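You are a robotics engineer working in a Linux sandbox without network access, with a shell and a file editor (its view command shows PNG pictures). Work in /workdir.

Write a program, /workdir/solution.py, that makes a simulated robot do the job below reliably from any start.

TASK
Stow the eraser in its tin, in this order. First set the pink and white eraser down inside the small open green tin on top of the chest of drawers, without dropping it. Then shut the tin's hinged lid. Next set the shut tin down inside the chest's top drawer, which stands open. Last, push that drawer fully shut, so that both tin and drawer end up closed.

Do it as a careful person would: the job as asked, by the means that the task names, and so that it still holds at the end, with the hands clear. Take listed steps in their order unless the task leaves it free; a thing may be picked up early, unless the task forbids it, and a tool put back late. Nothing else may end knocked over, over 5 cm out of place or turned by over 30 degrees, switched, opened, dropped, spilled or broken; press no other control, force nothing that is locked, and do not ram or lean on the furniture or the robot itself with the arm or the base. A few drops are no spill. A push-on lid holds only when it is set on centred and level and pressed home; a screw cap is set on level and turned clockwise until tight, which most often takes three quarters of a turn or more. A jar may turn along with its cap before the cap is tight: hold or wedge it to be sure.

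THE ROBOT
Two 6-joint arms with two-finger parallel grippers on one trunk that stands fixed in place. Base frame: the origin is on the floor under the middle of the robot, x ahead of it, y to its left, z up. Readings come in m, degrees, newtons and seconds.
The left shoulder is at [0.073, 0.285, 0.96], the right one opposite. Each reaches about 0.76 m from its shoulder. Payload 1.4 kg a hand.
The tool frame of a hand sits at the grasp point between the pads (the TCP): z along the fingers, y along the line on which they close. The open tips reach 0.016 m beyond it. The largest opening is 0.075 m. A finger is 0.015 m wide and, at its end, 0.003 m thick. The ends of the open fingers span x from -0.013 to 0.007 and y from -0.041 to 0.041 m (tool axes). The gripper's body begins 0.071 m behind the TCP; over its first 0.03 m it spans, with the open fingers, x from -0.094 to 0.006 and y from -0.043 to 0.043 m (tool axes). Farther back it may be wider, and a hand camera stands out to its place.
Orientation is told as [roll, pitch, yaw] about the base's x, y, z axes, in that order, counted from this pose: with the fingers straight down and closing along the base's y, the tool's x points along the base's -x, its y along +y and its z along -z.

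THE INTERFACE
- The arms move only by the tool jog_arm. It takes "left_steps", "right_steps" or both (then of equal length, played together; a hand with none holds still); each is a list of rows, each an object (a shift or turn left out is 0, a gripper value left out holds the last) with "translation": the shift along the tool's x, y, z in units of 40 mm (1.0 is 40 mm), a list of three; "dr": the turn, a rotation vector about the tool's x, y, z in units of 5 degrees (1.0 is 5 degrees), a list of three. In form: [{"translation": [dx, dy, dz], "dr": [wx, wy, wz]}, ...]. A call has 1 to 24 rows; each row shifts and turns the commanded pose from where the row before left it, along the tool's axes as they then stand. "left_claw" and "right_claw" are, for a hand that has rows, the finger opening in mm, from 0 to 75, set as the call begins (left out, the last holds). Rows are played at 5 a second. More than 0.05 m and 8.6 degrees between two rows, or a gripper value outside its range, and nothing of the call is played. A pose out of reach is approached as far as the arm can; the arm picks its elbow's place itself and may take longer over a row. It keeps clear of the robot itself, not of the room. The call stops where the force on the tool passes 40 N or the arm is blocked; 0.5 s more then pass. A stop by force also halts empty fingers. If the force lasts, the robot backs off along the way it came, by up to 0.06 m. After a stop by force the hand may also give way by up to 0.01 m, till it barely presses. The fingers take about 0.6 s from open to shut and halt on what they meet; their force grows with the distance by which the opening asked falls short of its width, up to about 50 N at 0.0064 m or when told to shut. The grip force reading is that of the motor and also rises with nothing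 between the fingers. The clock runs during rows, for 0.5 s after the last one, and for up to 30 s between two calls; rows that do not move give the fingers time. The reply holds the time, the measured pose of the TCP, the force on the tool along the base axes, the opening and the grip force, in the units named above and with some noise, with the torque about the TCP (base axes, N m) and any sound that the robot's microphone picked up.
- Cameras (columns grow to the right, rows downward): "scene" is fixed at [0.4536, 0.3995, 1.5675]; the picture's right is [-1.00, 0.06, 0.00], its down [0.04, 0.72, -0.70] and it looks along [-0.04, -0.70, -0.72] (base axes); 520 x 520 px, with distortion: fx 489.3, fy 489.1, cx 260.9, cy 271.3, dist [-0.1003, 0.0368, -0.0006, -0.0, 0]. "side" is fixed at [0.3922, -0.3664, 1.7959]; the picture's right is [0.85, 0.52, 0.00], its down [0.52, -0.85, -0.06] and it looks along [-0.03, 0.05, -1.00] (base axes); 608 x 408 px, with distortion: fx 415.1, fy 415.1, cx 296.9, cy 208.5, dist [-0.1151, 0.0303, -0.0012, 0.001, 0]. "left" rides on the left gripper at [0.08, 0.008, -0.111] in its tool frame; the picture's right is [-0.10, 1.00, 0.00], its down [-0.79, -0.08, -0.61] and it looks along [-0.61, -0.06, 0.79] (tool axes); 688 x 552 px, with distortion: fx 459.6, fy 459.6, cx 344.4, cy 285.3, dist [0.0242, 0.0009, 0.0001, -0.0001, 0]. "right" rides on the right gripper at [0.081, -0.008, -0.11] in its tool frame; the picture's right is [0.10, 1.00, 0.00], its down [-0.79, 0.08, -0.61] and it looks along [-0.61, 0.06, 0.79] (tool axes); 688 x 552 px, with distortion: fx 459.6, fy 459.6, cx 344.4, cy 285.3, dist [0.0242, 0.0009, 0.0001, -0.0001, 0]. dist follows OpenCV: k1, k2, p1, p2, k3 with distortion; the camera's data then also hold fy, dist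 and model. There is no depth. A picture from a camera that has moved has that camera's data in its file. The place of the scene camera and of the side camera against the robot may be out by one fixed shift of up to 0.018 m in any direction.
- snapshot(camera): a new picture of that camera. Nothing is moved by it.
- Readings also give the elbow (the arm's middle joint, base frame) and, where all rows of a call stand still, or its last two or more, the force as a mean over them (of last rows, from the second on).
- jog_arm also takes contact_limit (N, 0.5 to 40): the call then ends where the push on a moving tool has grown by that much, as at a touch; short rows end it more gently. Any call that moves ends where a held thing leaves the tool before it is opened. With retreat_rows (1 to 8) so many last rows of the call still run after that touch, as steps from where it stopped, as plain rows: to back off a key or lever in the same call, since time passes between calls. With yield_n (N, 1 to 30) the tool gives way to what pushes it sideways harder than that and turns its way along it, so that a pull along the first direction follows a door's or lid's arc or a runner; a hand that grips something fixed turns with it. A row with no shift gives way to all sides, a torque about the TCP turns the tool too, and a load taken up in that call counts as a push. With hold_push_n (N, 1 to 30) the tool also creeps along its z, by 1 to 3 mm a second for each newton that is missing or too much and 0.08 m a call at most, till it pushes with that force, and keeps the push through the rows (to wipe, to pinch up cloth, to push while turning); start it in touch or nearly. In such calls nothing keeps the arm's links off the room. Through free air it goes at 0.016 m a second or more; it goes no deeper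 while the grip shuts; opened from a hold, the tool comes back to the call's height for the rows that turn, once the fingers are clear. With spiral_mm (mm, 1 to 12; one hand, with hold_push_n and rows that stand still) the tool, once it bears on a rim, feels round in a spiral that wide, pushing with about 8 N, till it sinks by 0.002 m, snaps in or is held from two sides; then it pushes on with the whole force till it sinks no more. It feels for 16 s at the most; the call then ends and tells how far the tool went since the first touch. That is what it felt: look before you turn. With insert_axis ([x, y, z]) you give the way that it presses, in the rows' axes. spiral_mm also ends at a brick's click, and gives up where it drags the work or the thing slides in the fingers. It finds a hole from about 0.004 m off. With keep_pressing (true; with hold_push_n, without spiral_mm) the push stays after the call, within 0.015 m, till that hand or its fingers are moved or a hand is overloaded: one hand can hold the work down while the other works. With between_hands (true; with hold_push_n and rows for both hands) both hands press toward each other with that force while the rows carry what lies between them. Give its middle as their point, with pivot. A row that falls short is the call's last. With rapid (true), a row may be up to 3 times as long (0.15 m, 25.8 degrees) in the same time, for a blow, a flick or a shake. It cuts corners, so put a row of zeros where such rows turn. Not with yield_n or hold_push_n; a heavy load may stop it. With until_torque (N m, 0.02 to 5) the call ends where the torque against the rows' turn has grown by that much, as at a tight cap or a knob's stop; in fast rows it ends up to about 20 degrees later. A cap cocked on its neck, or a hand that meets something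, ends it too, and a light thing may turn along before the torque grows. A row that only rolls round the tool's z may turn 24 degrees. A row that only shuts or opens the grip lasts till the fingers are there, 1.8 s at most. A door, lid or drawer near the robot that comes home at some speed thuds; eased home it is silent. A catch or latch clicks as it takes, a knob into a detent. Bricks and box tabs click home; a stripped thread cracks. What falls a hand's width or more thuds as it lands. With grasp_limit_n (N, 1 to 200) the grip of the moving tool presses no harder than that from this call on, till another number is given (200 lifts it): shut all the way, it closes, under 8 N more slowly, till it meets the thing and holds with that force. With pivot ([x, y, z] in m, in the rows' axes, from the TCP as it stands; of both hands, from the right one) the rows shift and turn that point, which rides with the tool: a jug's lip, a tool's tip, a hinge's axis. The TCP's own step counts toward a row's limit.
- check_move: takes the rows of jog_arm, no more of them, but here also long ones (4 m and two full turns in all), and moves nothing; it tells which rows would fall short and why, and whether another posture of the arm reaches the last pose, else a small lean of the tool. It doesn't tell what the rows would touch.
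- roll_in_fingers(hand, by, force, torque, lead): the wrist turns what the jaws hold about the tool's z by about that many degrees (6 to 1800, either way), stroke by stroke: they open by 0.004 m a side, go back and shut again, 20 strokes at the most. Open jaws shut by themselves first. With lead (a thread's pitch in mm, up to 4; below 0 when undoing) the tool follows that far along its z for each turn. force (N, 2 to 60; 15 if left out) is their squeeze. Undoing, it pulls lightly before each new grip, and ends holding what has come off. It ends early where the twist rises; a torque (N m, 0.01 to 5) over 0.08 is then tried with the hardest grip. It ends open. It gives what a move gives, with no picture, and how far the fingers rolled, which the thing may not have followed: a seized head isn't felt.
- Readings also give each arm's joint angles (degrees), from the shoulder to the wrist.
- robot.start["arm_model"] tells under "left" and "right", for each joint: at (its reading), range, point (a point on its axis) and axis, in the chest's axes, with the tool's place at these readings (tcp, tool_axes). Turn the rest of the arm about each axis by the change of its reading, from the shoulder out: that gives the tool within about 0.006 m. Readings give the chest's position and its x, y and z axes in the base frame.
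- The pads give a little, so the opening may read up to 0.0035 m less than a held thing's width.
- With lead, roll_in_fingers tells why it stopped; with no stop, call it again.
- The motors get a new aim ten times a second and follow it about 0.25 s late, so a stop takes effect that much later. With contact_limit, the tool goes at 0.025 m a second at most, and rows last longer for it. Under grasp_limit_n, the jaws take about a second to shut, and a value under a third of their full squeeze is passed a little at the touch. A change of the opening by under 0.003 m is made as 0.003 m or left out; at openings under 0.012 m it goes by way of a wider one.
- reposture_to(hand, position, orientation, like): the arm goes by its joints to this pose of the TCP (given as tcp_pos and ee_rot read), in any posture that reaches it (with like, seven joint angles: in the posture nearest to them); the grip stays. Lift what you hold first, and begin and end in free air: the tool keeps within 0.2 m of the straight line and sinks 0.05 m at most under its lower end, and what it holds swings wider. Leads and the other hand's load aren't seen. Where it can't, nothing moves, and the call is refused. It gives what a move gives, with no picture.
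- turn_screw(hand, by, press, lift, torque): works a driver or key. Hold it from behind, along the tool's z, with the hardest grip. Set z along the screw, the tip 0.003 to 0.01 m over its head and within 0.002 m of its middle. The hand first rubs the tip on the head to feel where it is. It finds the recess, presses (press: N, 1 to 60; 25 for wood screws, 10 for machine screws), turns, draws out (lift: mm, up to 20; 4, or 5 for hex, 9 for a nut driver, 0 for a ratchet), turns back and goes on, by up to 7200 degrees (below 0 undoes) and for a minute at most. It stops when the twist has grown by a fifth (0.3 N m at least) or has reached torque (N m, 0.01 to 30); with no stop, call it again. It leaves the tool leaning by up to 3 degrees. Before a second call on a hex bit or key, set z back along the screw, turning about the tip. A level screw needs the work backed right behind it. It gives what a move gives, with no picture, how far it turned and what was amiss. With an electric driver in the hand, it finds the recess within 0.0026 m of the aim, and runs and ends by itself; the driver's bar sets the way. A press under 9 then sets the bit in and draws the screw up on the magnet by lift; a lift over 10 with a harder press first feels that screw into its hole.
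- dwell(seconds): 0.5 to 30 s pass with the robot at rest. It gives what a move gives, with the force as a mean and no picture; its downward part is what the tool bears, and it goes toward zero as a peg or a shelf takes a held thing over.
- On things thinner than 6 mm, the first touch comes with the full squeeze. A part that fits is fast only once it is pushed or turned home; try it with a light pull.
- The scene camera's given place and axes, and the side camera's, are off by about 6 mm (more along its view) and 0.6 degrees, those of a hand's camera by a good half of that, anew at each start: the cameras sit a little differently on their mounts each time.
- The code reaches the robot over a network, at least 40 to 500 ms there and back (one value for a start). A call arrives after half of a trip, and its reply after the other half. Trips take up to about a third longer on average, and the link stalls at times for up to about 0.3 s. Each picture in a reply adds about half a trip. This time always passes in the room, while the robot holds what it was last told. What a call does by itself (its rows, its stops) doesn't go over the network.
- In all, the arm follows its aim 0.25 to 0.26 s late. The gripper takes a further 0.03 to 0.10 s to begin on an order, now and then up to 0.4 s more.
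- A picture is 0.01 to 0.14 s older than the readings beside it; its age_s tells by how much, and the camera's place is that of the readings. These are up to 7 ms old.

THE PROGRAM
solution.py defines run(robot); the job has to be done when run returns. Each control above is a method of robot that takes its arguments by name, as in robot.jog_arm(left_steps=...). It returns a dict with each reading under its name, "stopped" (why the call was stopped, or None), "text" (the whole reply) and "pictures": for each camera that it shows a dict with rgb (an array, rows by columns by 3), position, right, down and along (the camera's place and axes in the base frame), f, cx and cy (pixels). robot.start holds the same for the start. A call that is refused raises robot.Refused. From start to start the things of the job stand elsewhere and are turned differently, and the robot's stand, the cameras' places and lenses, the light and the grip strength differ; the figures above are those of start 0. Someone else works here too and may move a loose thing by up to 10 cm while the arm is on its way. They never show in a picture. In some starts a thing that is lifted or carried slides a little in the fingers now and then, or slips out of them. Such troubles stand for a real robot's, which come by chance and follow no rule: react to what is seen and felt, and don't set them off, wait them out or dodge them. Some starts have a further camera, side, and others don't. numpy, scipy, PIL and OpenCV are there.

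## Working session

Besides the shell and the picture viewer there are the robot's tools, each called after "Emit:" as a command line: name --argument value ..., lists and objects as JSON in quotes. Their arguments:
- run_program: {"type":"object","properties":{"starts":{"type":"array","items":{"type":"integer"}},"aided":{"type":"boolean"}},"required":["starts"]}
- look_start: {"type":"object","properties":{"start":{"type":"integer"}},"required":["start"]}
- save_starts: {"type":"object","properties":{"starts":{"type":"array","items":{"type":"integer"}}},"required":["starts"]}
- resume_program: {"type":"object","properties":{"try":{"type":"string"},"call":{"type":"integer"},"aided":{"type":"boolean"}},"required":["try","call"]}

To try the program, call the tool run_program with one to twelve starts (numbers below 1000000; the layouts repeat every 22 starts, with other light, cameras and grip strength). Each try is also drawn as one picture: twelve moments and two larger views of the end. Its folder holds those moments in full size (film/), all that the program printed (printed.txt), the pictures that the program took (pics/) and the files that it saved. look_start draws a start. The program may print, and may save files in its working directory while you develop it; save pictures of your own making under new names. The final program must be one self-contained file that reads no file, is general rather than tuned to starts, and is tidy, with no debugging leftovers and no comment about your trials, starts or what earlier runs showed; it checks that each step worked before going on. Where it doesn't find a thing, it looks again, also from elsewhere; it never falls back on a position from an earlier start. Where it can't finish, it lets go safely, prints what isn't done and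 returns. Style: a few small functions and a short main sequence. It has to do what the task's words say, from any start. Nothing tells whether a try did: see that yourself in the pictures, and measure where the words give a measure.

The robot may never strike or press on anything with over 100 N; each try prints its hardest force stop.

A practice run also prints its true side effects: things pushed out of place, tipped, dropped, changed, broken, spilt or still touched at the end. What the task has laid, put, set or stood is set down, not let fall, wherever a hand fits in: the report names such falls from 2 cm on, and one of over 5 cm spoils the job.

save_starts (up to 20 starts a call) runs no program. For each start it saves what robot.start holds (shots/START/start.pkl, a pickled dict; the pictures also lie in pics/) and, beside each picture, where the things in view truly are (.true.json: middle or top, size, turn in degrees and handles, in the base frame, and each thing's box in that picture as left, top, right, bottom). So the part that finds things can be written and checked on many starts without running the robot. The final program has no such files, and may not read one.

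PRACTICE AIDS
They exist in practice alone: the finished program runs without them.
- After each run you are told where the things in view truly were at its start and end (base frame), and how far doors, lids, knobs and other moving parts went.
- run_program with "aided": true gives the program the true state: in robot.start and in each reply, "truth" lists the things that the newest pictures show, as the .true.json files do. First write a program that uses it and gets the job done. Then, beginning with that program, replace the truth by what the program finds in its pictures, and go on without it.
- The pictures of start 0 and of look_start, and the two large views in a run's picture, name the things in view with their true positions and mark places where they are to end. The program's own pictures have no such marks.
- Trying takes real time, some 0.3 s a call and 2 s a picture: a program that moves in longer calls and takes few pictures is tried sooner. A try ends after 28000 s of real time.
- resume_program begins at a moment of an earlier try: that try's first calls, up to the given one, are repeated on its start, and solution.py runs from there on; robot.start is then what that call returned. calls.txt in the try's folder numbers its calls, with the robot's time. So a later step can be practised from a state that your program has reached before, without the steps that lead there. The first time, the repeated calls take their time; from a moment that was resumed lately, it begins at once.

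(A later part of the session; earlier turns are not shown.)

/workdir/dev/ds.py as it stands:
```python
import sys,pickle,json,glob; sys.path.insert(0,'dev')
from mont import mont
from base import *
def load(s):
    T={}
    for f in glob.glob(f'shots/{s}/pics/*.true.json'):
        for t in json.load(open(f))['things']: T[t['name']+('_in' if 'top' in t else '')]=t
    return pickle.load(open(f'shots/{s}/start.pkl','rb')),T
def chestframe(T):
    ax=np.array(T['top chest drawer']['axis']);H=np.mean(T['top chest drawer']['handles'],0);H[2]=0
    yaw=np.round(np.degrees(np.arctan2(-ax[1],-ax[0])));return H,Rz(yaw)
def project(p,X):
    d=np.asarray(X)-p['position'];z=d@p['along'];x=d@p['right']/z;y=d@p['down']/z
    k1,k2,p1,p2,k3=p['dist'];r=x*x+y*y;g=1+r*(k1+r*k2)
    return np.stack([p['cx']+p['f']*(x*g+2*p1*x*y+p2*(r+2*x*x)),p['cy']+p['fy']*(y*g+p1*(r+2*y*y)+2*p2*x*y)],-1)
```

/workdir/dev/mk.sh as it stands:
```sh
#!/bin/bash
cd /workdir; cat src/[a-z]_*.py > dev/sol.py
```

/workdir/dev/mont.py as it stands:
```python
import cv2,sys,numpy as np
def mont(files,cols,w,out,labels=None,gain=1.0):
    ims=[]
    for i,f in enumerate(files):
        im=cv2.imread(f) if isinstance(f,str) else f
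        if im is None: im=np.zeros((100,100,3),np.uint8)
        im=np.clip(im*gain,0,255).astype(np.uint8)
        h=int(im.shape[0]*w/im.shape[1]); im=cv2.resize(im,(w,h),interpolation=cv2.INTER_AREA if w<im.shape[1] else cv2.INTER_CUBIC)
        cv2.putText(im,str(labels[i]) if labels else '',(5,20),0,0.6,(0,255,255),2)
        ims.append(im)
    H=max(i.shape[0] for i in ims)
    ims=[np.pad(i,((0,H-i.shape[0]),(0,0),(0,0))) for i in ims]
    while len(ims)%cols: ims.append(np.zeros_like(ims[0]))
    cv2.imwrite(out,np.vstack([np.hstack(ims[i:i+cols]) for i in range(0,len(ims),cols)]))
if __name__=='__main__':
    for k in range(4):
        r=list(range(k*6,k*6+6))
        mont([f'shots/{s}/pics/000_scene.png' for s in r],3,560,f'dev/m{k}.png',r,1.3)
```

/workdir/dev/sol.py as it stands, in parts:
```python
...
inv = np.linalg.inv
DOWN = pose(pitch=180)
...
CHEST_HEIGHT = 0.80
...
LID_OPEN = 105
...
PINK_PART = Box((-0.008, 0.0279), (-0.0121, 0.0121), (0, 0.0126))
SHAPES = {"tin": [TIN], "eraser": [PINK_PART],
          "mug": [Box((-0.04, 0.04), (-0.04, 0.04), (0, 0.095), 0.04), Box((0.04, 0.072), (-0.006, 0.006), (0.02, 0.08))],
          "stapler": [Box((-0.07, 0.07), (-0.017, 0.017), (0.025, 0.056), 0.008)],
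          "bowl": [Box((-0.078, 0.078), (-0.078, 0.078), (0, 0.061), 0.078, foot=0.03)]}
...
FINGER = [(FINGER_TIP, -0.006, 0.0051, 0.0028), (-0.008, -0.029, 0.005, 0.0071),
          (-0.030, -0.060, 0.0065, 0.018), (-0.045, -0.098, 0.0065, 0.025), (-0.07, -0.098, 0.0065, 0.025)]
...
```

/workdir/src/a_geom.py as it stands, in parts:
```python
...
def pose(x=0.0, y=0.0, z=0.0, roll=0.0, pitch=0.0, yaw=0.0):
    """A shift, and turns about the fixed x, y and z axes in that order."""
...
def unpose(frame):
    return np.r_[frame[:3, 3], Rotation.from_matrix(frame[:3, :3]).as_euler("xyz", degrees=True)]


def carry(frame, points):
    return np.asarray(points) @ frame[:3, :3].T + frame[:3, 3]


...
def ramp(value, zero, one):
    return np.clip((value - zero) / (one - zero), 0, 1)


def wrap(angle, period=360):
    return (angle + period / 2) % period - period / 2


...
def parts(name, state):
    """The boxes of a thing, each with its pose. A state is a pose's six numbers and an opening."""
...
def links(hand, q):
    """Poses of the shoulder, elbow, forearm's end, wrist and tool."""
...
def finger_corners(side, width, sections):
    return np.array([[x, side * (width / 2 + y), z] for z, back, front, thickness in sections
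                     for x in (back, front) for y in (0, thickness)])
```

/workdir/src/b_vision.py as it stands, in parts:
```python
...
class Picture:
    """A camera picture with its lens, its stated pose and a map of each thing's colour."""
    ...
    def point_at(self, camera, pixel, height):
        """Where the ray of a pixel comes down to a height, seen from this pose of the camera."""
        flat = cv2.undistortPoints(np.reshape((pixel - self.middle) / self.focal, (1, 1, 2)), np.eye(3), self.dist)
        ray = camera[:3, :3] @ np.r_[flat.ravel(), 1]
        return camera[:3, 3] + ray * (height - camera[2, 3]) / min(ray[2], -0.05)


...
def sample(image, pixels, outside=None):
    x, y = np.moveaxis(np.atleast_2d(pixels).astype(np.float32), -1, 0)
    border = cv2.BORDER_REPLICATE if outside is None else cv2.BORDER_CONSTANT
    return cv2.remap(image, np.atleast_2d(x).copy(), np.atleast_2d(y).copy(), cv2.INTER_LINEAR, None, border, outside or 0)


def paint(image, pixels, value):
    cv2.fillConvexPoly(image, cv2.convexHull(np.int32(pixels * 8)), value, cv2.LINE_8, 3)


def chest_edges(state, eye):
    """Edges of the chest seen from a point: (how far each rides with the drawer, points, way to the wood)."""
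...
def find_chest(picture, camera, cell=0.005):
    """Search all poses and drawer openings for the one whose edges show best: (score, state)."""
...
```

```bash
cd /workdir; cat > src/c_match.py <<'E'


def blobs(picture, name):
    """Middle and area of the largest patches of a thing's colour."""
    mask = np.uint8(picture.colour[name] * picture.clear > 0.5)
    _, _, stats, middles = cv2.connectedComponentsWithStats(cv2.morphologyEx(mask, cv2.MORPH_CLOSE, np.ones((5, 5))))
    order = 1 + np.argsort(-stats[1:, 4])[:10]
    return [(middles[i], stats[i, 4]) for i in order if stats[i, 4] > 15]


def match_outline(picture, camera, name, states):
    """Slide each state's silhouette over the colour map, near where it falls: (score, best state moved there)."""
    eye = inv(camera)
    points = np.vstack([carry(frame, box.points) for frame, box in parts(name, states[0])])
    middle = np.r_[states[0][:2], points[:, 2].mean()]
    pixel = picture.pixels(carry(eye, [middle]))[0]
    zoom = 26 * np.linalg.norm(middle - camera[:3, 3]) / picture.focal[0] / np.linalg.norm(points - middle, axis=1).max()
    window = pixel + (np.dstack(np.mgrid[:112, :112][::-1]) - 56) / zoom
    patch = (2 * sample(picture.colour[name], window) - 1) * sample(picture.clear, window, 0)
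    best = (0, states[0])
    for state in states:
        inside = np.zeros((72, 72), np.float32)
        for frame, box in parts(name, state):
            paint(inside, (picture.pixels(carry(eye @ frame, box.points)) - pixel) * zoom + 36, 1)
        ring = cv2.dilate(inside, np.ones((11, 11))) - inside
        template = (inside / max(inside.sum(), 1) - ring / max(ring.sum(), 1)) / 2
        _, score, _, shift = cv2.minMaxLoc(cv2.matchTemplate(patch, template, cv2.TM_CCORR))
        if score > best[0]:
            best = score, np.r_[picture.point_at(camera, pixel + (np.array(shift) - 20) / zoom, middle[2])[:2], state[2:]]
    return best


def white_end_first(picture, camera, state):
    """The eraser's state, turned round about its pink part if the other end is the whiter one."""
    other = np.r_[unpose(pose(*state[:6]) @ pose(2 * PINK_PART.centre[0], yaw=180)), 0]
    spots = np.array([[x, y, 0.012] for x in (-0.023, -0.018, -0.013) for y in (-0.006, 0, 0.006)])
    ends = [picture.pixels(carry(inv(camera) @ pose(*s[:6]), spots)) for s in (state, other)]
    seen = all(sample(picture.clear, end, 0).mean() > 0.6 for end in ends)
    whiteness = [np.median(sample(picture.colour["white"], end)) for end in ends]
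    return (state, other), (whiteness[0] - whiteness[1]) * seen


def outline(picture, eye, solids):
    """Points along the silhouette of convex solids: (solid's index, point in its frame, inward way in the picture)."""
    hulls, found = [], []
    for frame, points in solids:
        pixels = picture.pixels(carry(eye @ frame, points)).astype(np.float32)
        order = cv2.convexHull(pixels, returnPoints=False).ravel()
        order = np.r_[order, order[0]]
        hulls.append((pixels[order], points[order]))
    for index, (pixels, points) in enumerate(hulls):
        steps = np.diff(pixels, axis=0)
        run = np.r_[0, np.cumsum(np.linalg.norm(steps, axis=1))]
        for at in np.arange(1, run[-1], max(3, run[-1] / 100)):
            i = np.searchsorted(run, at) - 1
            share = (at - run[i]) / (run[i + 1] - run[i])
            pixel = tuple(map(float, pixels[i] + share * steps[i]))
            if all(cv2.pointPolygonTest(other, pixel, True) < -4 for other, _ in hulls if other is not pixels):
                found.append((index, *(points[i] + share * (points[i + 1] - points[i])),
                              *(steps[i, ::-1] * [-1, 1] / (run[i + 1] - run[i]))))
    found = np.reshape(found, (-1, 6))
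    return found[:, 0].astype(int), found[:, 1:4], found[:, 4:]


def snap_to_edges(picture, name, pixels, inward, reach):
    """Find the edge near each pixel, after the common shift that suits all best: (edge pixels, which were found)."""
    offsets = np.arange(-reach - 7, reach + 8)
    line = pixels[:, None] + offsets[:, None] * inward[:, None]
    sideways = inward[:, None, ::-1] * [1.5, -1.5]
    rgb, colour = (sum(sample(image, line + k * sideways) for k in (-1, 0, 1)) / 3
                   for image in (picture.rgb, picture.colour[name]))
    slope = np.linalg.norm(rgb[:, 4:-2] - rgb[:, 2:-4], axis=-1)
    strength = np.sqrt(slope * ramp(colour[:, 6:] - colour[:, :-6], 0.1, 0.6))
    clear = sample(picture.clear, line, 0)
    strength *= np.minimum(clear[:, 6:], clear[:, :-6]) * (name != "finger") + (name == "finger")
    offsets, rows = offsets[3:-3], np.arange(len(pixels))
    shifts = np.mgrid[-reach:reach + 1, -reach:reach + 1].reshape(2, -1).T
    shifts = shifts[np.linalg.norm(shifts, axis=1) <= reach]
    blurred = cv2.GaussianBlur(strength, (0, 1), 1 + reach / 8)
    votes = blurred[rows, np.rint(shifts @ inward.T).astype(int) + reach + 4].sum(axis=1)
    expected = inward @ shifts[np.argmax(votes * (1 - 0.2 * np.sum(shifts ** 2, axis=1) / reach ** 2))]
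    peaks = (slope[:, 1:-1] >= slope[:, :-2]) & (slope[:, 1:-1] >= slope[:, 2:])
    weight = strength[:, 1:-1] * peaks * np.exp(-((offsets[1:-1] - expected[:, None]) / (3 + reach / 3)) ** 2)
    at = weight.argmax(axis=1) + 1
    before, peak, after = (slope[rows, at + k] for k in (-1, 0, 1))
    offset = offsets[at] + np.clip((after - before) / np.maximum(4 * peak - 2 * before - 2 * after, 1e-6), -0.5, 0.5)
    return pixels + offset[:, None] * inward, weight.max(axis=1) > 1.5
E
cat > src/d_scene.py <<'E'


# ---------------------------------------------------------------- what is known about the scene

# One row of seven numbers each: errors of the joint readings, of the hand camera's mount, of the single view and of
# the fixed cameras; then the pose and opening of each thing.
ROWS = ["joints", "mount", "view", "scene", "side", "chest", "tin", "eraser", "mug", "stapler", "bowl"]
ROW = {name: index for index, name in enumerate(ROWS)}
LOOSE = ["tin", "eraser"]
ANYWHERE = [0.1, 0.1, 0, 0, 0, 90, 40]


def spread(name, sigmas):
    """A covariance with these standard deviations in one row."""
    table = np.zeros((len(ROWS), 7))
    table[ROW[name], :len(sigmas)] = sigmas
    return np.diag(table.ravel() ** 2)


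class Scene:
    """A Kalman filter that fits the things, and the arm's and cameras' errors, to the edges in each picture."""

    def __init__(self):
        self.mean = np.zeros((len(ROWS), 7))
        self.cov = (spread("joints", [3] * 6) + spread("mount", [0.003] * 3 + [0.3] * 3)
                    + spread("scene", [0.015] * 3 + [0.6] * 3) + spread("side", [0.015] * 3 + [0.6] * 3))
        self.known, self.seen, self.steady = set(), set(), set()
        self.held = None
        self.arm = None

    def __getitem__(self, name):
        return self.mean[ROW[name]]

    def frame(self, name):
        return pose(*self[name][:6])

    def reset(self, name, state, sigmas):
        """Start a thing's estimate afresh."""
        row = slice(7 * ROW[name], 7 * ROW[name] + 7)
        self.cov[row] = self.cov[:, row] = 0
        self.cov += spread(name, sigmas)
        self.mean[ROW[name]] = state
        self.known.add(name)

    def poses(self, picture, mean):
        """True pose of the picture's camera, and of the tool."""
        tool = links(self.arm.hand, self.arm.q + mean[ROW["joints"], :6])[-1] if self.arm else None
        view = pose(*mean[ROW["view"], :6])
        if picture.camera in ROW:
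            return picture.frame @ pose(*mean[ROW[picture.camera], :6]) @ view, tool
        tool = tool @ inv(links(self.arm.hand, self.arm.q)[-1]) @ picture.frame @ inv(self.arm.mount) @ view
        return tool @ self.arm.mount @ pose(*mean[ROW["mount"], :6]), tool

    def frames(self, picture, mean, names):
        """For each name, the poses of its parts in the camera's frame."""
        camera, tool = self.poses(picture, mean)
        eye, frames = inv(camera), {}
        for name in names:
            if name == "finger":
                frames[name] = [eye @ tool] * 2
            elif name == "chest":
                chest = eye @ pose(*mean[ROW[name], :6])
                frames[name] = [chest, chest @ pose(-mean[ROW[name], 6])]
            else:
                parent = eye @ tool @ DOWN if name == self.held else eye
                frames[name] = [parent @ frame for frame, _ in parts(name, mean[ROW[name]])]
        return frames

    def marks(self, picture, name, frames, reach):
        """Pair points on a thing's edges with the edges in the picture: (part, point, way across, pixel found)."""
        if name == "chest":
            edges = chest_edges(np.zeros(6), inv(frames[0])[:3, 3])
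            part = np.concatenate([[rides] * len(points) for rides, points, _ in edges])
            points = np.vstack([points for _, points, _ in edges])
            ways = np.vstack([[way] * len(points) for _, points, way in edges])
            pixels = picture.pixels(place_points(frames, part, points))
            along = picture.pixels(place_points(frames, part, points + 0.001 * np.cross(ways, [0, 0, 1]))) - pixels
            inward = along[:, ::-1] * [1, -1] / (np.linalg.norm(along, axis=1)[:, None] + 1e-9)
            inward *= np.sign(np.sum(inward * (picture.pixels(place_points(frames, part, points + 0.001 * ways)) - pixels), axis=1))[:, None]
        else:
            corners = ([finger_corners(side, self.arm.width, FINGER[:2]) for side in (-1, 1)] if name == "finger"
                       else [box.points for _, box in parts(name, self[name])])
            part, points, inward = outline(picture, np.eye(4), list(zip(frames, corners)))
        local = place_points(frames, part, points)
        pixels = picture.pixels(local)
        keep = (local[:, 2] > 0.05) & np.all((pixels > 0) & (pixels < picture.size), axis=1)
        if name == "finger":
            keep &= points[:, 2] > -0.006
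        if keep.any():
            pixels[keep], keep[keep.copy()] = snap_to_edges(picture, name, pixels[keep], inward[keep], reach)
        return part[keep], points[keep], inward[keep], pixels[keep]

    def measure(self, picture, mean, names, reach):
        """Misfit of the edges at this estimate and its slope, weighted against outliers, and the count of good fits."""
        frames = self.frames(picture, mean, names)
        marks = {name: self.marks(picture, name, frames[name], reach.get(name, reach[None])) for name in names}

        def misfit(estimate):
            frames = self.frames(picture, estimate, names)
            return np.concatenate([np.sum((picture.pixels(place_points(frames[name], part, points)) - found) * inward, axis=1)
                                   for name, (part, points, inward, found) in marks.items()])

        error = misfit(mean)
        slope = np.zeros((len(error), mean.size))
        for index in np.flatnonzero(np.diag(self.cov)):
            nudged = mean.copy()
            nudged.flat[index] += 1e-5
            slope[:, index] = (misfit(nudged) - error) / 1e-5
        self.debug = marks
        return error, slope, np.concatenate([[name] * len(mark[0]) for name, mark in marks.items()])

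    def solve(self, cov, guess, error, slope):
        """The Kalman step from this prior covariance: (cost, mean, covariance)."""
        surprise = -error - slope @ (self.mean - guess).ravel()
        basis, slope = np.linalg.qr(slope)
        surprise = basis.T @ surprise
        total = inv(slope @ cov @ slope.T + np.eye(len(slope)))
        gain = cov @ slope.T @ total
        keep = np.eye(len(cov)) - gain @ slope
        return surprise @ total @ surprise, self.mean + (gain @ surprise).reshape(guess.shape), keep @ cov @ keep.T + gain @ gain.T

    def on_chest(self, point):
        x, y, _ = carry(inv(self.frame("chest")), point)
        return -0.03 < x < 0.48 and abs(y) < 0.43

    def spot(self, picture, name):
        """Search the picture for a thing that stands on the chest: (score, state)."""
        camera, _ = self.poses(picture, self.mean)
        lids = [LID_OPEN] if name == "tin" else [0]
        best = (0, None)
        for pixel, area in blobs(picture, name):
            point = picture.point_at(camera, pixel, CHEST_HEIGHT + SHAPES[name][0].centre[2])
            size = area * (np.linalg.norm(point - camera[:3, 3]) / picture.focal[0]) ** 2
            if self.on_chest(point) and 0.1 < size / np.prod(2 * SHAPES[name][0].half[:2]) < 4:
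                for _ in range(2):
                    score, state = match_outline(picture, camera, name, [np.r_[point[:2], CHEST_HEIGHT, 0, 0, yaw, lid]
                                                                         for yaw in range(0, 360, 6) for lid in lids])
                    point = state[:3]
                best = max(best, (score, state), key=lambda found: found[0])
        if name == "eraser" and best[0]:
            states, lead = white_end_first(picture, camera, best[1])
            self.lead = lead
            best = best[0], states[int(lead < 0)]
        return best

    def hide_hand(self, picture):
        camera, tool = self.poses(picture, self.mean)
        hidden = np.zeros(picture.clear.shape, np.uint8)
        for side, i in itertools.product((-1, 1), range(3)):
            paint(hidden, picture.pixels(carry(inv(camera) @ tool, finger_corners(side, self.arm.width, FINGER[i:i + 2]))), 1)
        hidden[410:] = hidden[:12, 290:400] = 1
        margin = 13 if "finger" in self.known else 41
        picture.clear[:] = 1 - cv2.dilate(hidden, np.ones((margin, margin)))

    def update(self, picture, chest=True):
        """Take in a picture. Afterwards `seen` holds what it showed and `steady` what was where it was expected."""
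        on_hand = picture.camera not in ROW
        self.reset("view", 0, [0.0012] * 3 + [0.25] * 3)
        if on_hand:
            self.hide_hand(picture)
        guess, found = self.mean.copy(), []
        self.scores = {}
        for name in SHAPES:
            score, state = self.spot(picture, name)
            self.scores[name] = score
            if score > 0.55:
                if name not in LOOSE or name not in self.known:
                    self.reset(name, state, ANYWHERE[:7 if name == "tin" else 6] if name in LOOSE else [])
                if name in LOOSE:
                    state[3:6] = self[name][3:6] + wrap(state[3:6] - self[name][3:6])
                    guess[ROW[name]] = state
                    found.append(name)
        names = found + ["chest"] * chest + ["finger"] * (on_hand and "finger" not in self.known)
        if not names:
            return
        freed = {name: spread(name, ANYWHERE[:7 if name == "tin" else 6]) for name in found}
        for reach, scale in ((12, 4), (8, 2), (4, 1), (3, 0.7), (3, 0.7)):
            wide = {None: reach, "finger": 3 * reach if reach > 4 else reach, "chest": 2 * reach if reach > 4 else reach}
            error, slope, owner = self.measure(picture, guess, names, wide)
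            weight = np.ones(len(error)) / (1.2 * (1 + (owner == "chest")))
            robust = weight if reach > 4 else weight / np.sqrt(1 + (error / scale) ** 2)
            for _ in range(3):
                rows = error * robust, slope * robust[:, None]
                _, better, _ = self.solve(self.cov + sum(freed.values()), guess, *rows)
                left = error + slope @ (better - guess).ravel()
                robust = weight / np.sqrt(1 + (left / scale) ** 2)
            at, guess = guess, better
        self.fit = {name: (int(np.sum(owner == name)), int(np.sum((owner == name) & (np.abs(left) < 1.2)))) for name in names}
        options = []
        for moved in itertools.chain(*(itertools.combinations(found, n) for n in range(len(found) + 1))):
            cost, mean, cov = self.solve(self.cov + sum(freed[name] for name in moved), at, *rows)
            options.append((cost + 20 * len(moved), moved, mean, cov))
        self.costs = [round(o[0], 1) for o in options]
        _, moved, self.mean, self.cov = min(options, key=lambda option: option[0])
        self.seen, self.steady = set(found), set(found) - set(moved)
        if "finger" in names and self.fit["finger"][1] > 50:
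            self.known.add("finger")


def place_points(frames, part, points):
    return np.einsum("nij,nj->ni", np.array(frames)[part, :3], np.c_[points, np.ones(len(points))])
E
dev/mk.sh
cat > dev/dbg.py <<'E'
import numpy as np,cv2
def draw(S,p,z=1):
    import sol
    im=np.clip(p.rgb[...,::-1]*1.4*(0.6+0.4*p.clear[...,None]),0,255).astype(np.uint8);im=cv2.resize(im,None,fx=z,fy=z)
    names=[n for n in sol.SHAPES if n in S.known];F=S.frames(p,S.mean,names)
    for n in names:
        for f,(_,b) in zip(F[n],sol.parts(n,S[n])):
            L=sol.carry(f,b.points)
            if L[:,2].min()>.03:cv2.polylines(im,[cv2.convexHull(np.int32(((p.pixels(L)+.5)*z-.5)*8))],True,(255,255,0) if n in('tin','eraser') else (255,0,255),1,cv2.LINE_AA,3)
    M=getattr(S,'debug',{});F=S.frames(p,S.mean,list(M))
    for n,(part,pts,inw,found) in M.items():
        if len(pts)==0:continue
        for a,b in zip(p.pixels(sol.place_points(F[n],part,pts)),found):
            cv2.line(im,tuple(np.int32(((a+.5)*z-.5)*8)),tuple(np.int32(((b+.5)*z-.5)*8)),(0,0,255),1,cv2.LINE_AA,3);cv2.circle(im,tuple(np.int32(((b+.5)*z-.5)*8)),8,(0,0,255),-1,cv2.LINE_AA,3)
    return im
E
cat > dev/t_fixed.py <<'E'
import sys,time; sys.path.insert(0,'dev')
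import ds,dbg; from sol import *
np.set_printoptions(precision=3,suppress=True);o=[]
for s in range(int(sys.argv[1]),int(sys.argv[2])):
    d,T=ds.load(s);H,R=ds.chestframe(T);org=H+R@[.182,0,0];yaw=np.degrees(np.arctan2(R[1,0],R[0,0]));out=f'{s:2d} '
    for c in('scene','side'):
        p=Picture(c,d['pictures'][c]);sc,st=find_chest(p,p.frame);S=Scene();S.reset('chest',st,[.02,.03,0,0,0,2,.02]);t=time.time();S.update(p)
        C=inv(S.frame('chest'));f=lambda n:carry(C,S[n][:3])[:2]
        out+=f'{c} open {S["chest"][6]:.3f} '
        for n,k in(('tin','mint tin'),('eraser','eraser')):
            if n in S.known and k in T:
                e=(f(n)-((T[k]['centre']-org)@R)[:2])*1e3;out+=f'{n[0]} {S.scores[n]:.2f} {e[0]:3.0f} {e[1]:3.0f} {wrap(S[n][5]-T[k]["yaw"]):4.0f} '
            else: out+=f'{n[0]} {S.scores[n]:.2f} ------------ '
        out+=f'lid {S["tin"][6]:3.0f} w {abs(getattr(S,"lead",0)):.2f} '+' '.join(f'{S.scores[n]:.2f}' for n in('mug','stapler','bowl'))+' | '
        cv2.imwrite(f'/tmp/f_{c}_{s}.png',dbg.draw(S,p,2))
    print(out,flush=True)
E
export OMP_NUM_THREADS=1 OPENBLAS_NUM_THREADS=1; (python dev/t_fixed.py 0 20 > /tmp/a 2>&1 & python dev/t_fixed.py 20 40 > /tmp/b 2>&1; wait); cat /tmp/a /tmp/b
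```

```text
 0 scene open 0.170 t 0.85  -1  -3    1 e 0.84   1   0    5 lid 105 w 0.15 0.57 0.62 0.78 | side open 0.170 t 0.91   1   1   -0 e 0.80  -1  -0    1 lid 107 w 0.09 0.16 0.87 0.79 | 
 1 scene open 0.171 t 0.87   0  -1   -0 e 0.70   0  -2    2 lid 105 w 0.07 0.47 0.39 0.56 | side open 0.171 t 0.88 -15  -6   91 e 0.76   1  -1    2 lid 109 w 0.10 0.11 0.86 0.77 | 
 2 scene open 0.171 t 0.87   0  -1    1 e 0.83  -0  -2   -0 lid 106 w 0.12 0.58 0.55 0.74 | side open 0.170 t 0.92   0   4    0 e 0.84   2   1   -1 lid 106 w 0.11 0.00 0.87 0.79 | 
 3 scene open 0.171 t 0.90   0   1    2 e 0.65  -3  -4  -51 lid  98 w 0.19 0.50 0.56 0.79 | side open 0.170 t 0.89   0  35   -0 e 0.84  -2  38   -1 lid  94 w 0.24 0.17 0.84 0.22 | 
 4 scene open 0.171 t 0.88   2   1   -0 e 0.85   0  -1    2 lid 103 w 0.17 0.45 0.62 0.81 | side open 0.171 t 0.91  -0   2   -1 e 0.82   1  -0    4 lid 103 w 0.06 0.22 0.87 0.68 | 
 5 scene open 0.172 t 0.82  -0  -1    0 e 0.34 ------------ lid 104 w 0.07 0.54 0.55 0.69 | side open 0.172 t 0.83  -5  -1    2 e 0.76   4  -5   -8 lid  99 w 0.14 0.27 0.78 0.82 | 
 6 scene open 0.171 t 0.91  -0  -1   -1 e 0.77  19   9 -178 lid 102 w 0.05 0.49 0.66 0.67 | side open 0.170 t 0.91  -0  -6    2 e 0.85   2  -4   12 lid  98 w 0.08 0.22 0.85 0.42 | 
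 7 scene open 0.171 t 0.90   0  -2   -0 e 0.76   1  -1   -1 lid 109 w 0.16 0.58 0.49 0.72 | side open 0.170 t 0.85   0   3    1 e 0.83   0   2    0 lid 101 w 0.20 0.00 0.87 0.77 | 
 8 scene open 0.171 t 0.89  -0   4   -0 e 0.80  16  23 -169 lid 105 w 0.01 0.41 0.82 0.00 | side open 0.171 t 0.89  -1  -2   -1 e 0.86  -1  -2    2 lid  96 w 0.11 0.31 0.79 0.42 | 
 9 scene open 0.171 t 0.91  -0   1    0 e 0.93  -1  -1    1 lid 105 w 0.16 0.23 0.43 0.00 | side open 0.170 t 0.84   0   0    1 e 0.73  -3  -3    2 lid 104 w 0.07 0.10 0.79 0.84 | 
10 scene open 0.171 t 0.92  -0   1   -2 e 0.83   0   1   -1 lid 106 w 0.05 0.46 0.82 0.38 | side open 0.170 t 0.84  -0  -1   -0 e 0.81  -1  -1   -2 lid 105 w 0.09 0.30 0.76 0.22 | 
11 scene open 0.171 t 0.88  -0  -0   -1 e 0.79  -2  -8   -3 lid 101 w 0.15 0.45 0.59 0.75 | side open 0.169 t 0.88   1  -2   -2 e 0.80  -2  -2    3 lid 102 w 0.44 0.26 0.75 0.42 | 
12 scene open 0.171 t 0.84   0   1    1 e 0.70  11 -12   13 lid 107 w 0.22 0.57 0.57 0.71 | side open 0.170 t 0.89   0  -1   -0 e 0.77  -0   1    4 lid 103 w 0.07 0.20 0.82 0.78 | 
13 scene open 0.172 t 0.82   0   2   -0 e 0.84   0   3   -7 lid 102 w 0.36 0.59 0.55 0.72 | side open 0.170 t 0.89   1   0   -0 e 0.83   0  -0   -0 lid  99 w 0.13 0.00 0.71 0.81 | 
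14 scene open 0.171 t 0.90  -0  -5    0 e 0.86   2  -6   -2 lid 104 w 0.11 0.58 0.70 0.63 | side open 0.170 t 0.90   2   1    1 e 0.80   2  -1   -0 lid 106 w 0.11 0.20 0.86 0.71 | 
15 scene open 0.172 t 0.92   0   8   -1 e 0.72   3 -19    2 lid  99 w 0.36 0.35 0.26 0.70 | side open 0.170 t 0.87 -15  -5   89 e 0.83  -0   4    1 lid 110 w 0.09 0.00 0.32 0.78 | 
16 scene open 0.170 t 0.90  -1   0   -1 e 0.87   1   0   -0 lid 102 w 0.14 0.46 0.55 0.46 | side open 0.172 t 0.85  -1  -1    0 e 0.80   0   2   -0 lid 106 w 0.09 0.16 0.83 0.79 | 
17 scene open 0.171 t 0.86   1  -1   -1 e 0.81  -1  -2   -1 lid 105 w 0.37 0.52 0.54 0.74 | side open 0.170 t 0.84  -0  -1   -0 e 0.82  -1  -1    1 lid 105 w 0.13 0.25 0.81 0.00 | 
18 scene open 0.171 t 0.77   1  -6    0 e 0.24 ------------ lid 104 w 0.37 0.57 0.34 0.28 | side open 0.171 t 0.66   2  -1    2 e 0.78  -1  -1    0 lid  97 w 0.10 0.14 0.36 0.82 | 
19 scene open 0.171 t 0.87   3   6    0 e 0.86   3   3    2 lid 105 w 0.18 0.70 0.56 0.62 | side open 0.172 t 0.88  -1   1   -0 e 0.83  -3  -1   -4 lid 106 w 0.25 0.39 0.73 0.84 | 
20 scene open 0.171 t 0.84  -1  -3   -1 e 0.66  12 -16 -176 lid 104 w 0.14 0.55 0.55 0.73 | side open 0.171 t 0.91  -1  -2   -1 e 0.82  12 -18 -177 lid 104 w 0.15 0.18 0.75 0.31 | 
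21 scene open 0.171 t 0.93  -0  -3   -1 e 0.74  -0  -4   -2 lid 105 w 0.11 0.20 0.76 0.71 | side open 0.170 t 0.80   0  -1   -1 e 0.86   0  -6    1 lid 104 w 0.15 0.18 0.83 0.49 | 
22 scene open 0.171 t 0.87   3   6    1 e 0.85   4   3    3 lid 104 w 0.17 0.65 0.52 0.67 | side open 0.170 t 0.82  -2  -1   -2 e 0.81  -3  -4  -11 lid 104 w 0.09 0.16 0.78 0.79 | 
23 scene open 0.170 t 0.88  -0  -0    0 e 0.60  11 -18  159 lid 104 w 0.07 0.64 0.53 0.60 | side open 0.170 t 0.84  -2  -7    1 e 0.78  -1  -4    4 lid  92 w 0.10 0.00 0.80 0.80 | 
24 scene open 0.172 t 0.90  -1  -1   -1 e 0.88  -2   1    3 lid 107 w 0.14 0.47 0.58 0.47 | side open 0.171 t 0.91   0  -0   -1 e 0.85  -1   1    2 lid 105 w 0.08 0.14 0.88 0.81 | 
25 scene open 0.169 t 0.90  -1   2   -1 e 0.67  -1  -3    1 lid 104 w 0.63 0.47 0.58 0.80 | side open 0.170 t 0.88   0  42    0 e 0.82  -2  44   -2 lid  95 w 0.23 0.17 0.86 0.22 | 
26 scene open 0.171 t 0.90   1   2   -1 e 0.87   1   1    1 lid 105 w 0.19 0.60 0.57 0.76 | side open 0.170 t 0.92  -0   1   -1 e 0.83   1  -1   -0 lid 103 w 0.19 0.24 0.87 0.62 | 
27 scene open 0.169 t 0.83  -1  -0   -0 e 0.28 ------------ lid 106 w 0.58 0.54 0.45 0.59 | side open 0.170 t 0.86  -6  -2    0 e 0.78   2  -4   -6 lid  99 w 0.08 0.23 0.75 0.86 | 
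28 scene open 0.171 t 0.88  -1  -5   -2 e 0.83   2   3  -30 lid 103 w 0.10 0.53 0.56 0.75 | side open 0.171 t 0.91  -0   6    0 e 0.84   3   2    2 lid 116 w 0.11 0.37 0.84 0.76 | 
29 scene open 0.171 t 0.84  -0  -3   -0 e 0.82  -1  -5   -3 lid 105 w 0.09 0.46 0.59 0.74 | side open 0.170 t 0.78   0   2    1 e 0.82  -1   2   -3 lid  99 w 0.09 0.00 0.85 0.79 | 
30 scene open 0.171 t 0.91  -0  -0   -0 e 0.81  15  21 -178 lid 113 w 0.01 0.00 0.36 0.74 | side open 0.170 t 0.89  -2  -6   -1 e 0.83   1   2    3 lid  91 w 0.10 0.20 0.79 0.85 | 
31 scene open 0.171 t 0.87   1  -1    0 e 0.65   8 -17   -4 lid 104 w 0.13 0.55 0.58 0.78 | side open 0.171 t 0.85  -0   1    1 e 0.73   1  -7    2 lid 103 w 0.16 0.33 0.73 0.82 | 
32 scene open 0.170 t 0.87  -1   4   -2 e 0.84   0   4    2 lid 105 w 0.34 0.42 0.31 0.59 | side open 0.169 t 0.76   1   1   -1 e 0.71  -1   0   -1 lid 102 w 0.03 0.15 0.52 0.25 | 
33 scene open 0.169 t 0.87  -1  -2    0 e 0.77  -3  -9    0 lid 102 w 0.46 0.63 0.60 0.77 | side open 0.169 t 0.90   1  -3   -0 e 0.81  -2  -4    1 lid 101 w 0.21 0.11 0.88 0.00 | 
34 scene open 0.171 t 0.75   0  -1    0 e 0.37 ------------ lid 104 w 0.31 0.64 0.53 0.70 | side open 0.171 t 0.90  -0  -1    2 e 0.79   1  -1  -16 lid 105 w 0.38 0.31 0.78 0.81 | 
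35 scene open 0.170 t 0.89  -1 -13    1 e 0.70  -0  -1    3 lid 104 w 0.07 0.35 0.60 0.70 | side open 0.171 t 0.86  -3  -3   -0 e 0.79  -3   1   -6 lid  96 w 0.20 0.27 0.76 0.86 | 
36 scene open 0.171 t 0.87   1  -3   -1 e 0.76   2  -3   -4 lid 109 w 0.10 0.28 0.80 0.00 | side open 0.172 t 0.91  -1  -0    0 e 0.79   2  -2   -6 lid 103 w 0.09 0.31 0.81 0.00 | 
37 scene open 0.171 t 0.90   1  -6   -0 e 0.85   3  -5    3 lid 104 w 0.10 0.58 0.70 0.00 | side open 0.171 t 0.91   1   2   -0 e 0.82   1  -1    0 lid 106 w 0.11 0.00 0.88 0.75 | 
38 scene open 0.170 t 0.83  -1 -39   -1 e 0.76   0 -36   -3 lid 103 w 0.22 0.57 0.60 0.74 | side open 0.172 t 0.83  -1  -1   -1 e 0.80   2   1    3 lid 105 w 0.25 0.19 0.82 0.79 | 
39 scene open 0.171 t 0.92   1  -5    0 e 0.84  -1  -2    3 lid 107 w 0.14 0.00 0.30 0.69 | side open 0.170 t 0.84   0   1   -1 e 0.83  -1  -1   -3 lid 105 w 0.30 0.33 0.75 0.20 | 
```

```bash
cd /workdir; export OMP_NUM_THREADS=1 OPENBLAS_NUM_THREADS=1; python - <<'E'
import sys; sys.path.insert(0,'dev')
import ds; from sol import *
o=[]
for s in (5,18,27,34,19,22):
    d,T=ds.load(s);p=Picture('scene',d['pictures']['scene']);u=ds.project(d['pictures']['scene'],np.array([T['eraser']['centre']]))[0].astype(int)
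    im=cv2.imread(f'/tmp/f_scene_{s}.png');x,y=max(u[0]-130,0),max(u[1]-70,0);o.append(im[2*y:2*y+300,2*x:2*x+400])
    c=np.dstack([p.colour['mug'],p.colour['tin'],p.colour['eraser']])*255;o.append(c[y:y+150,x:x+200])
ds.mont(o,4,480,'dev/m0.png')
E
```

```text
(no output)
```

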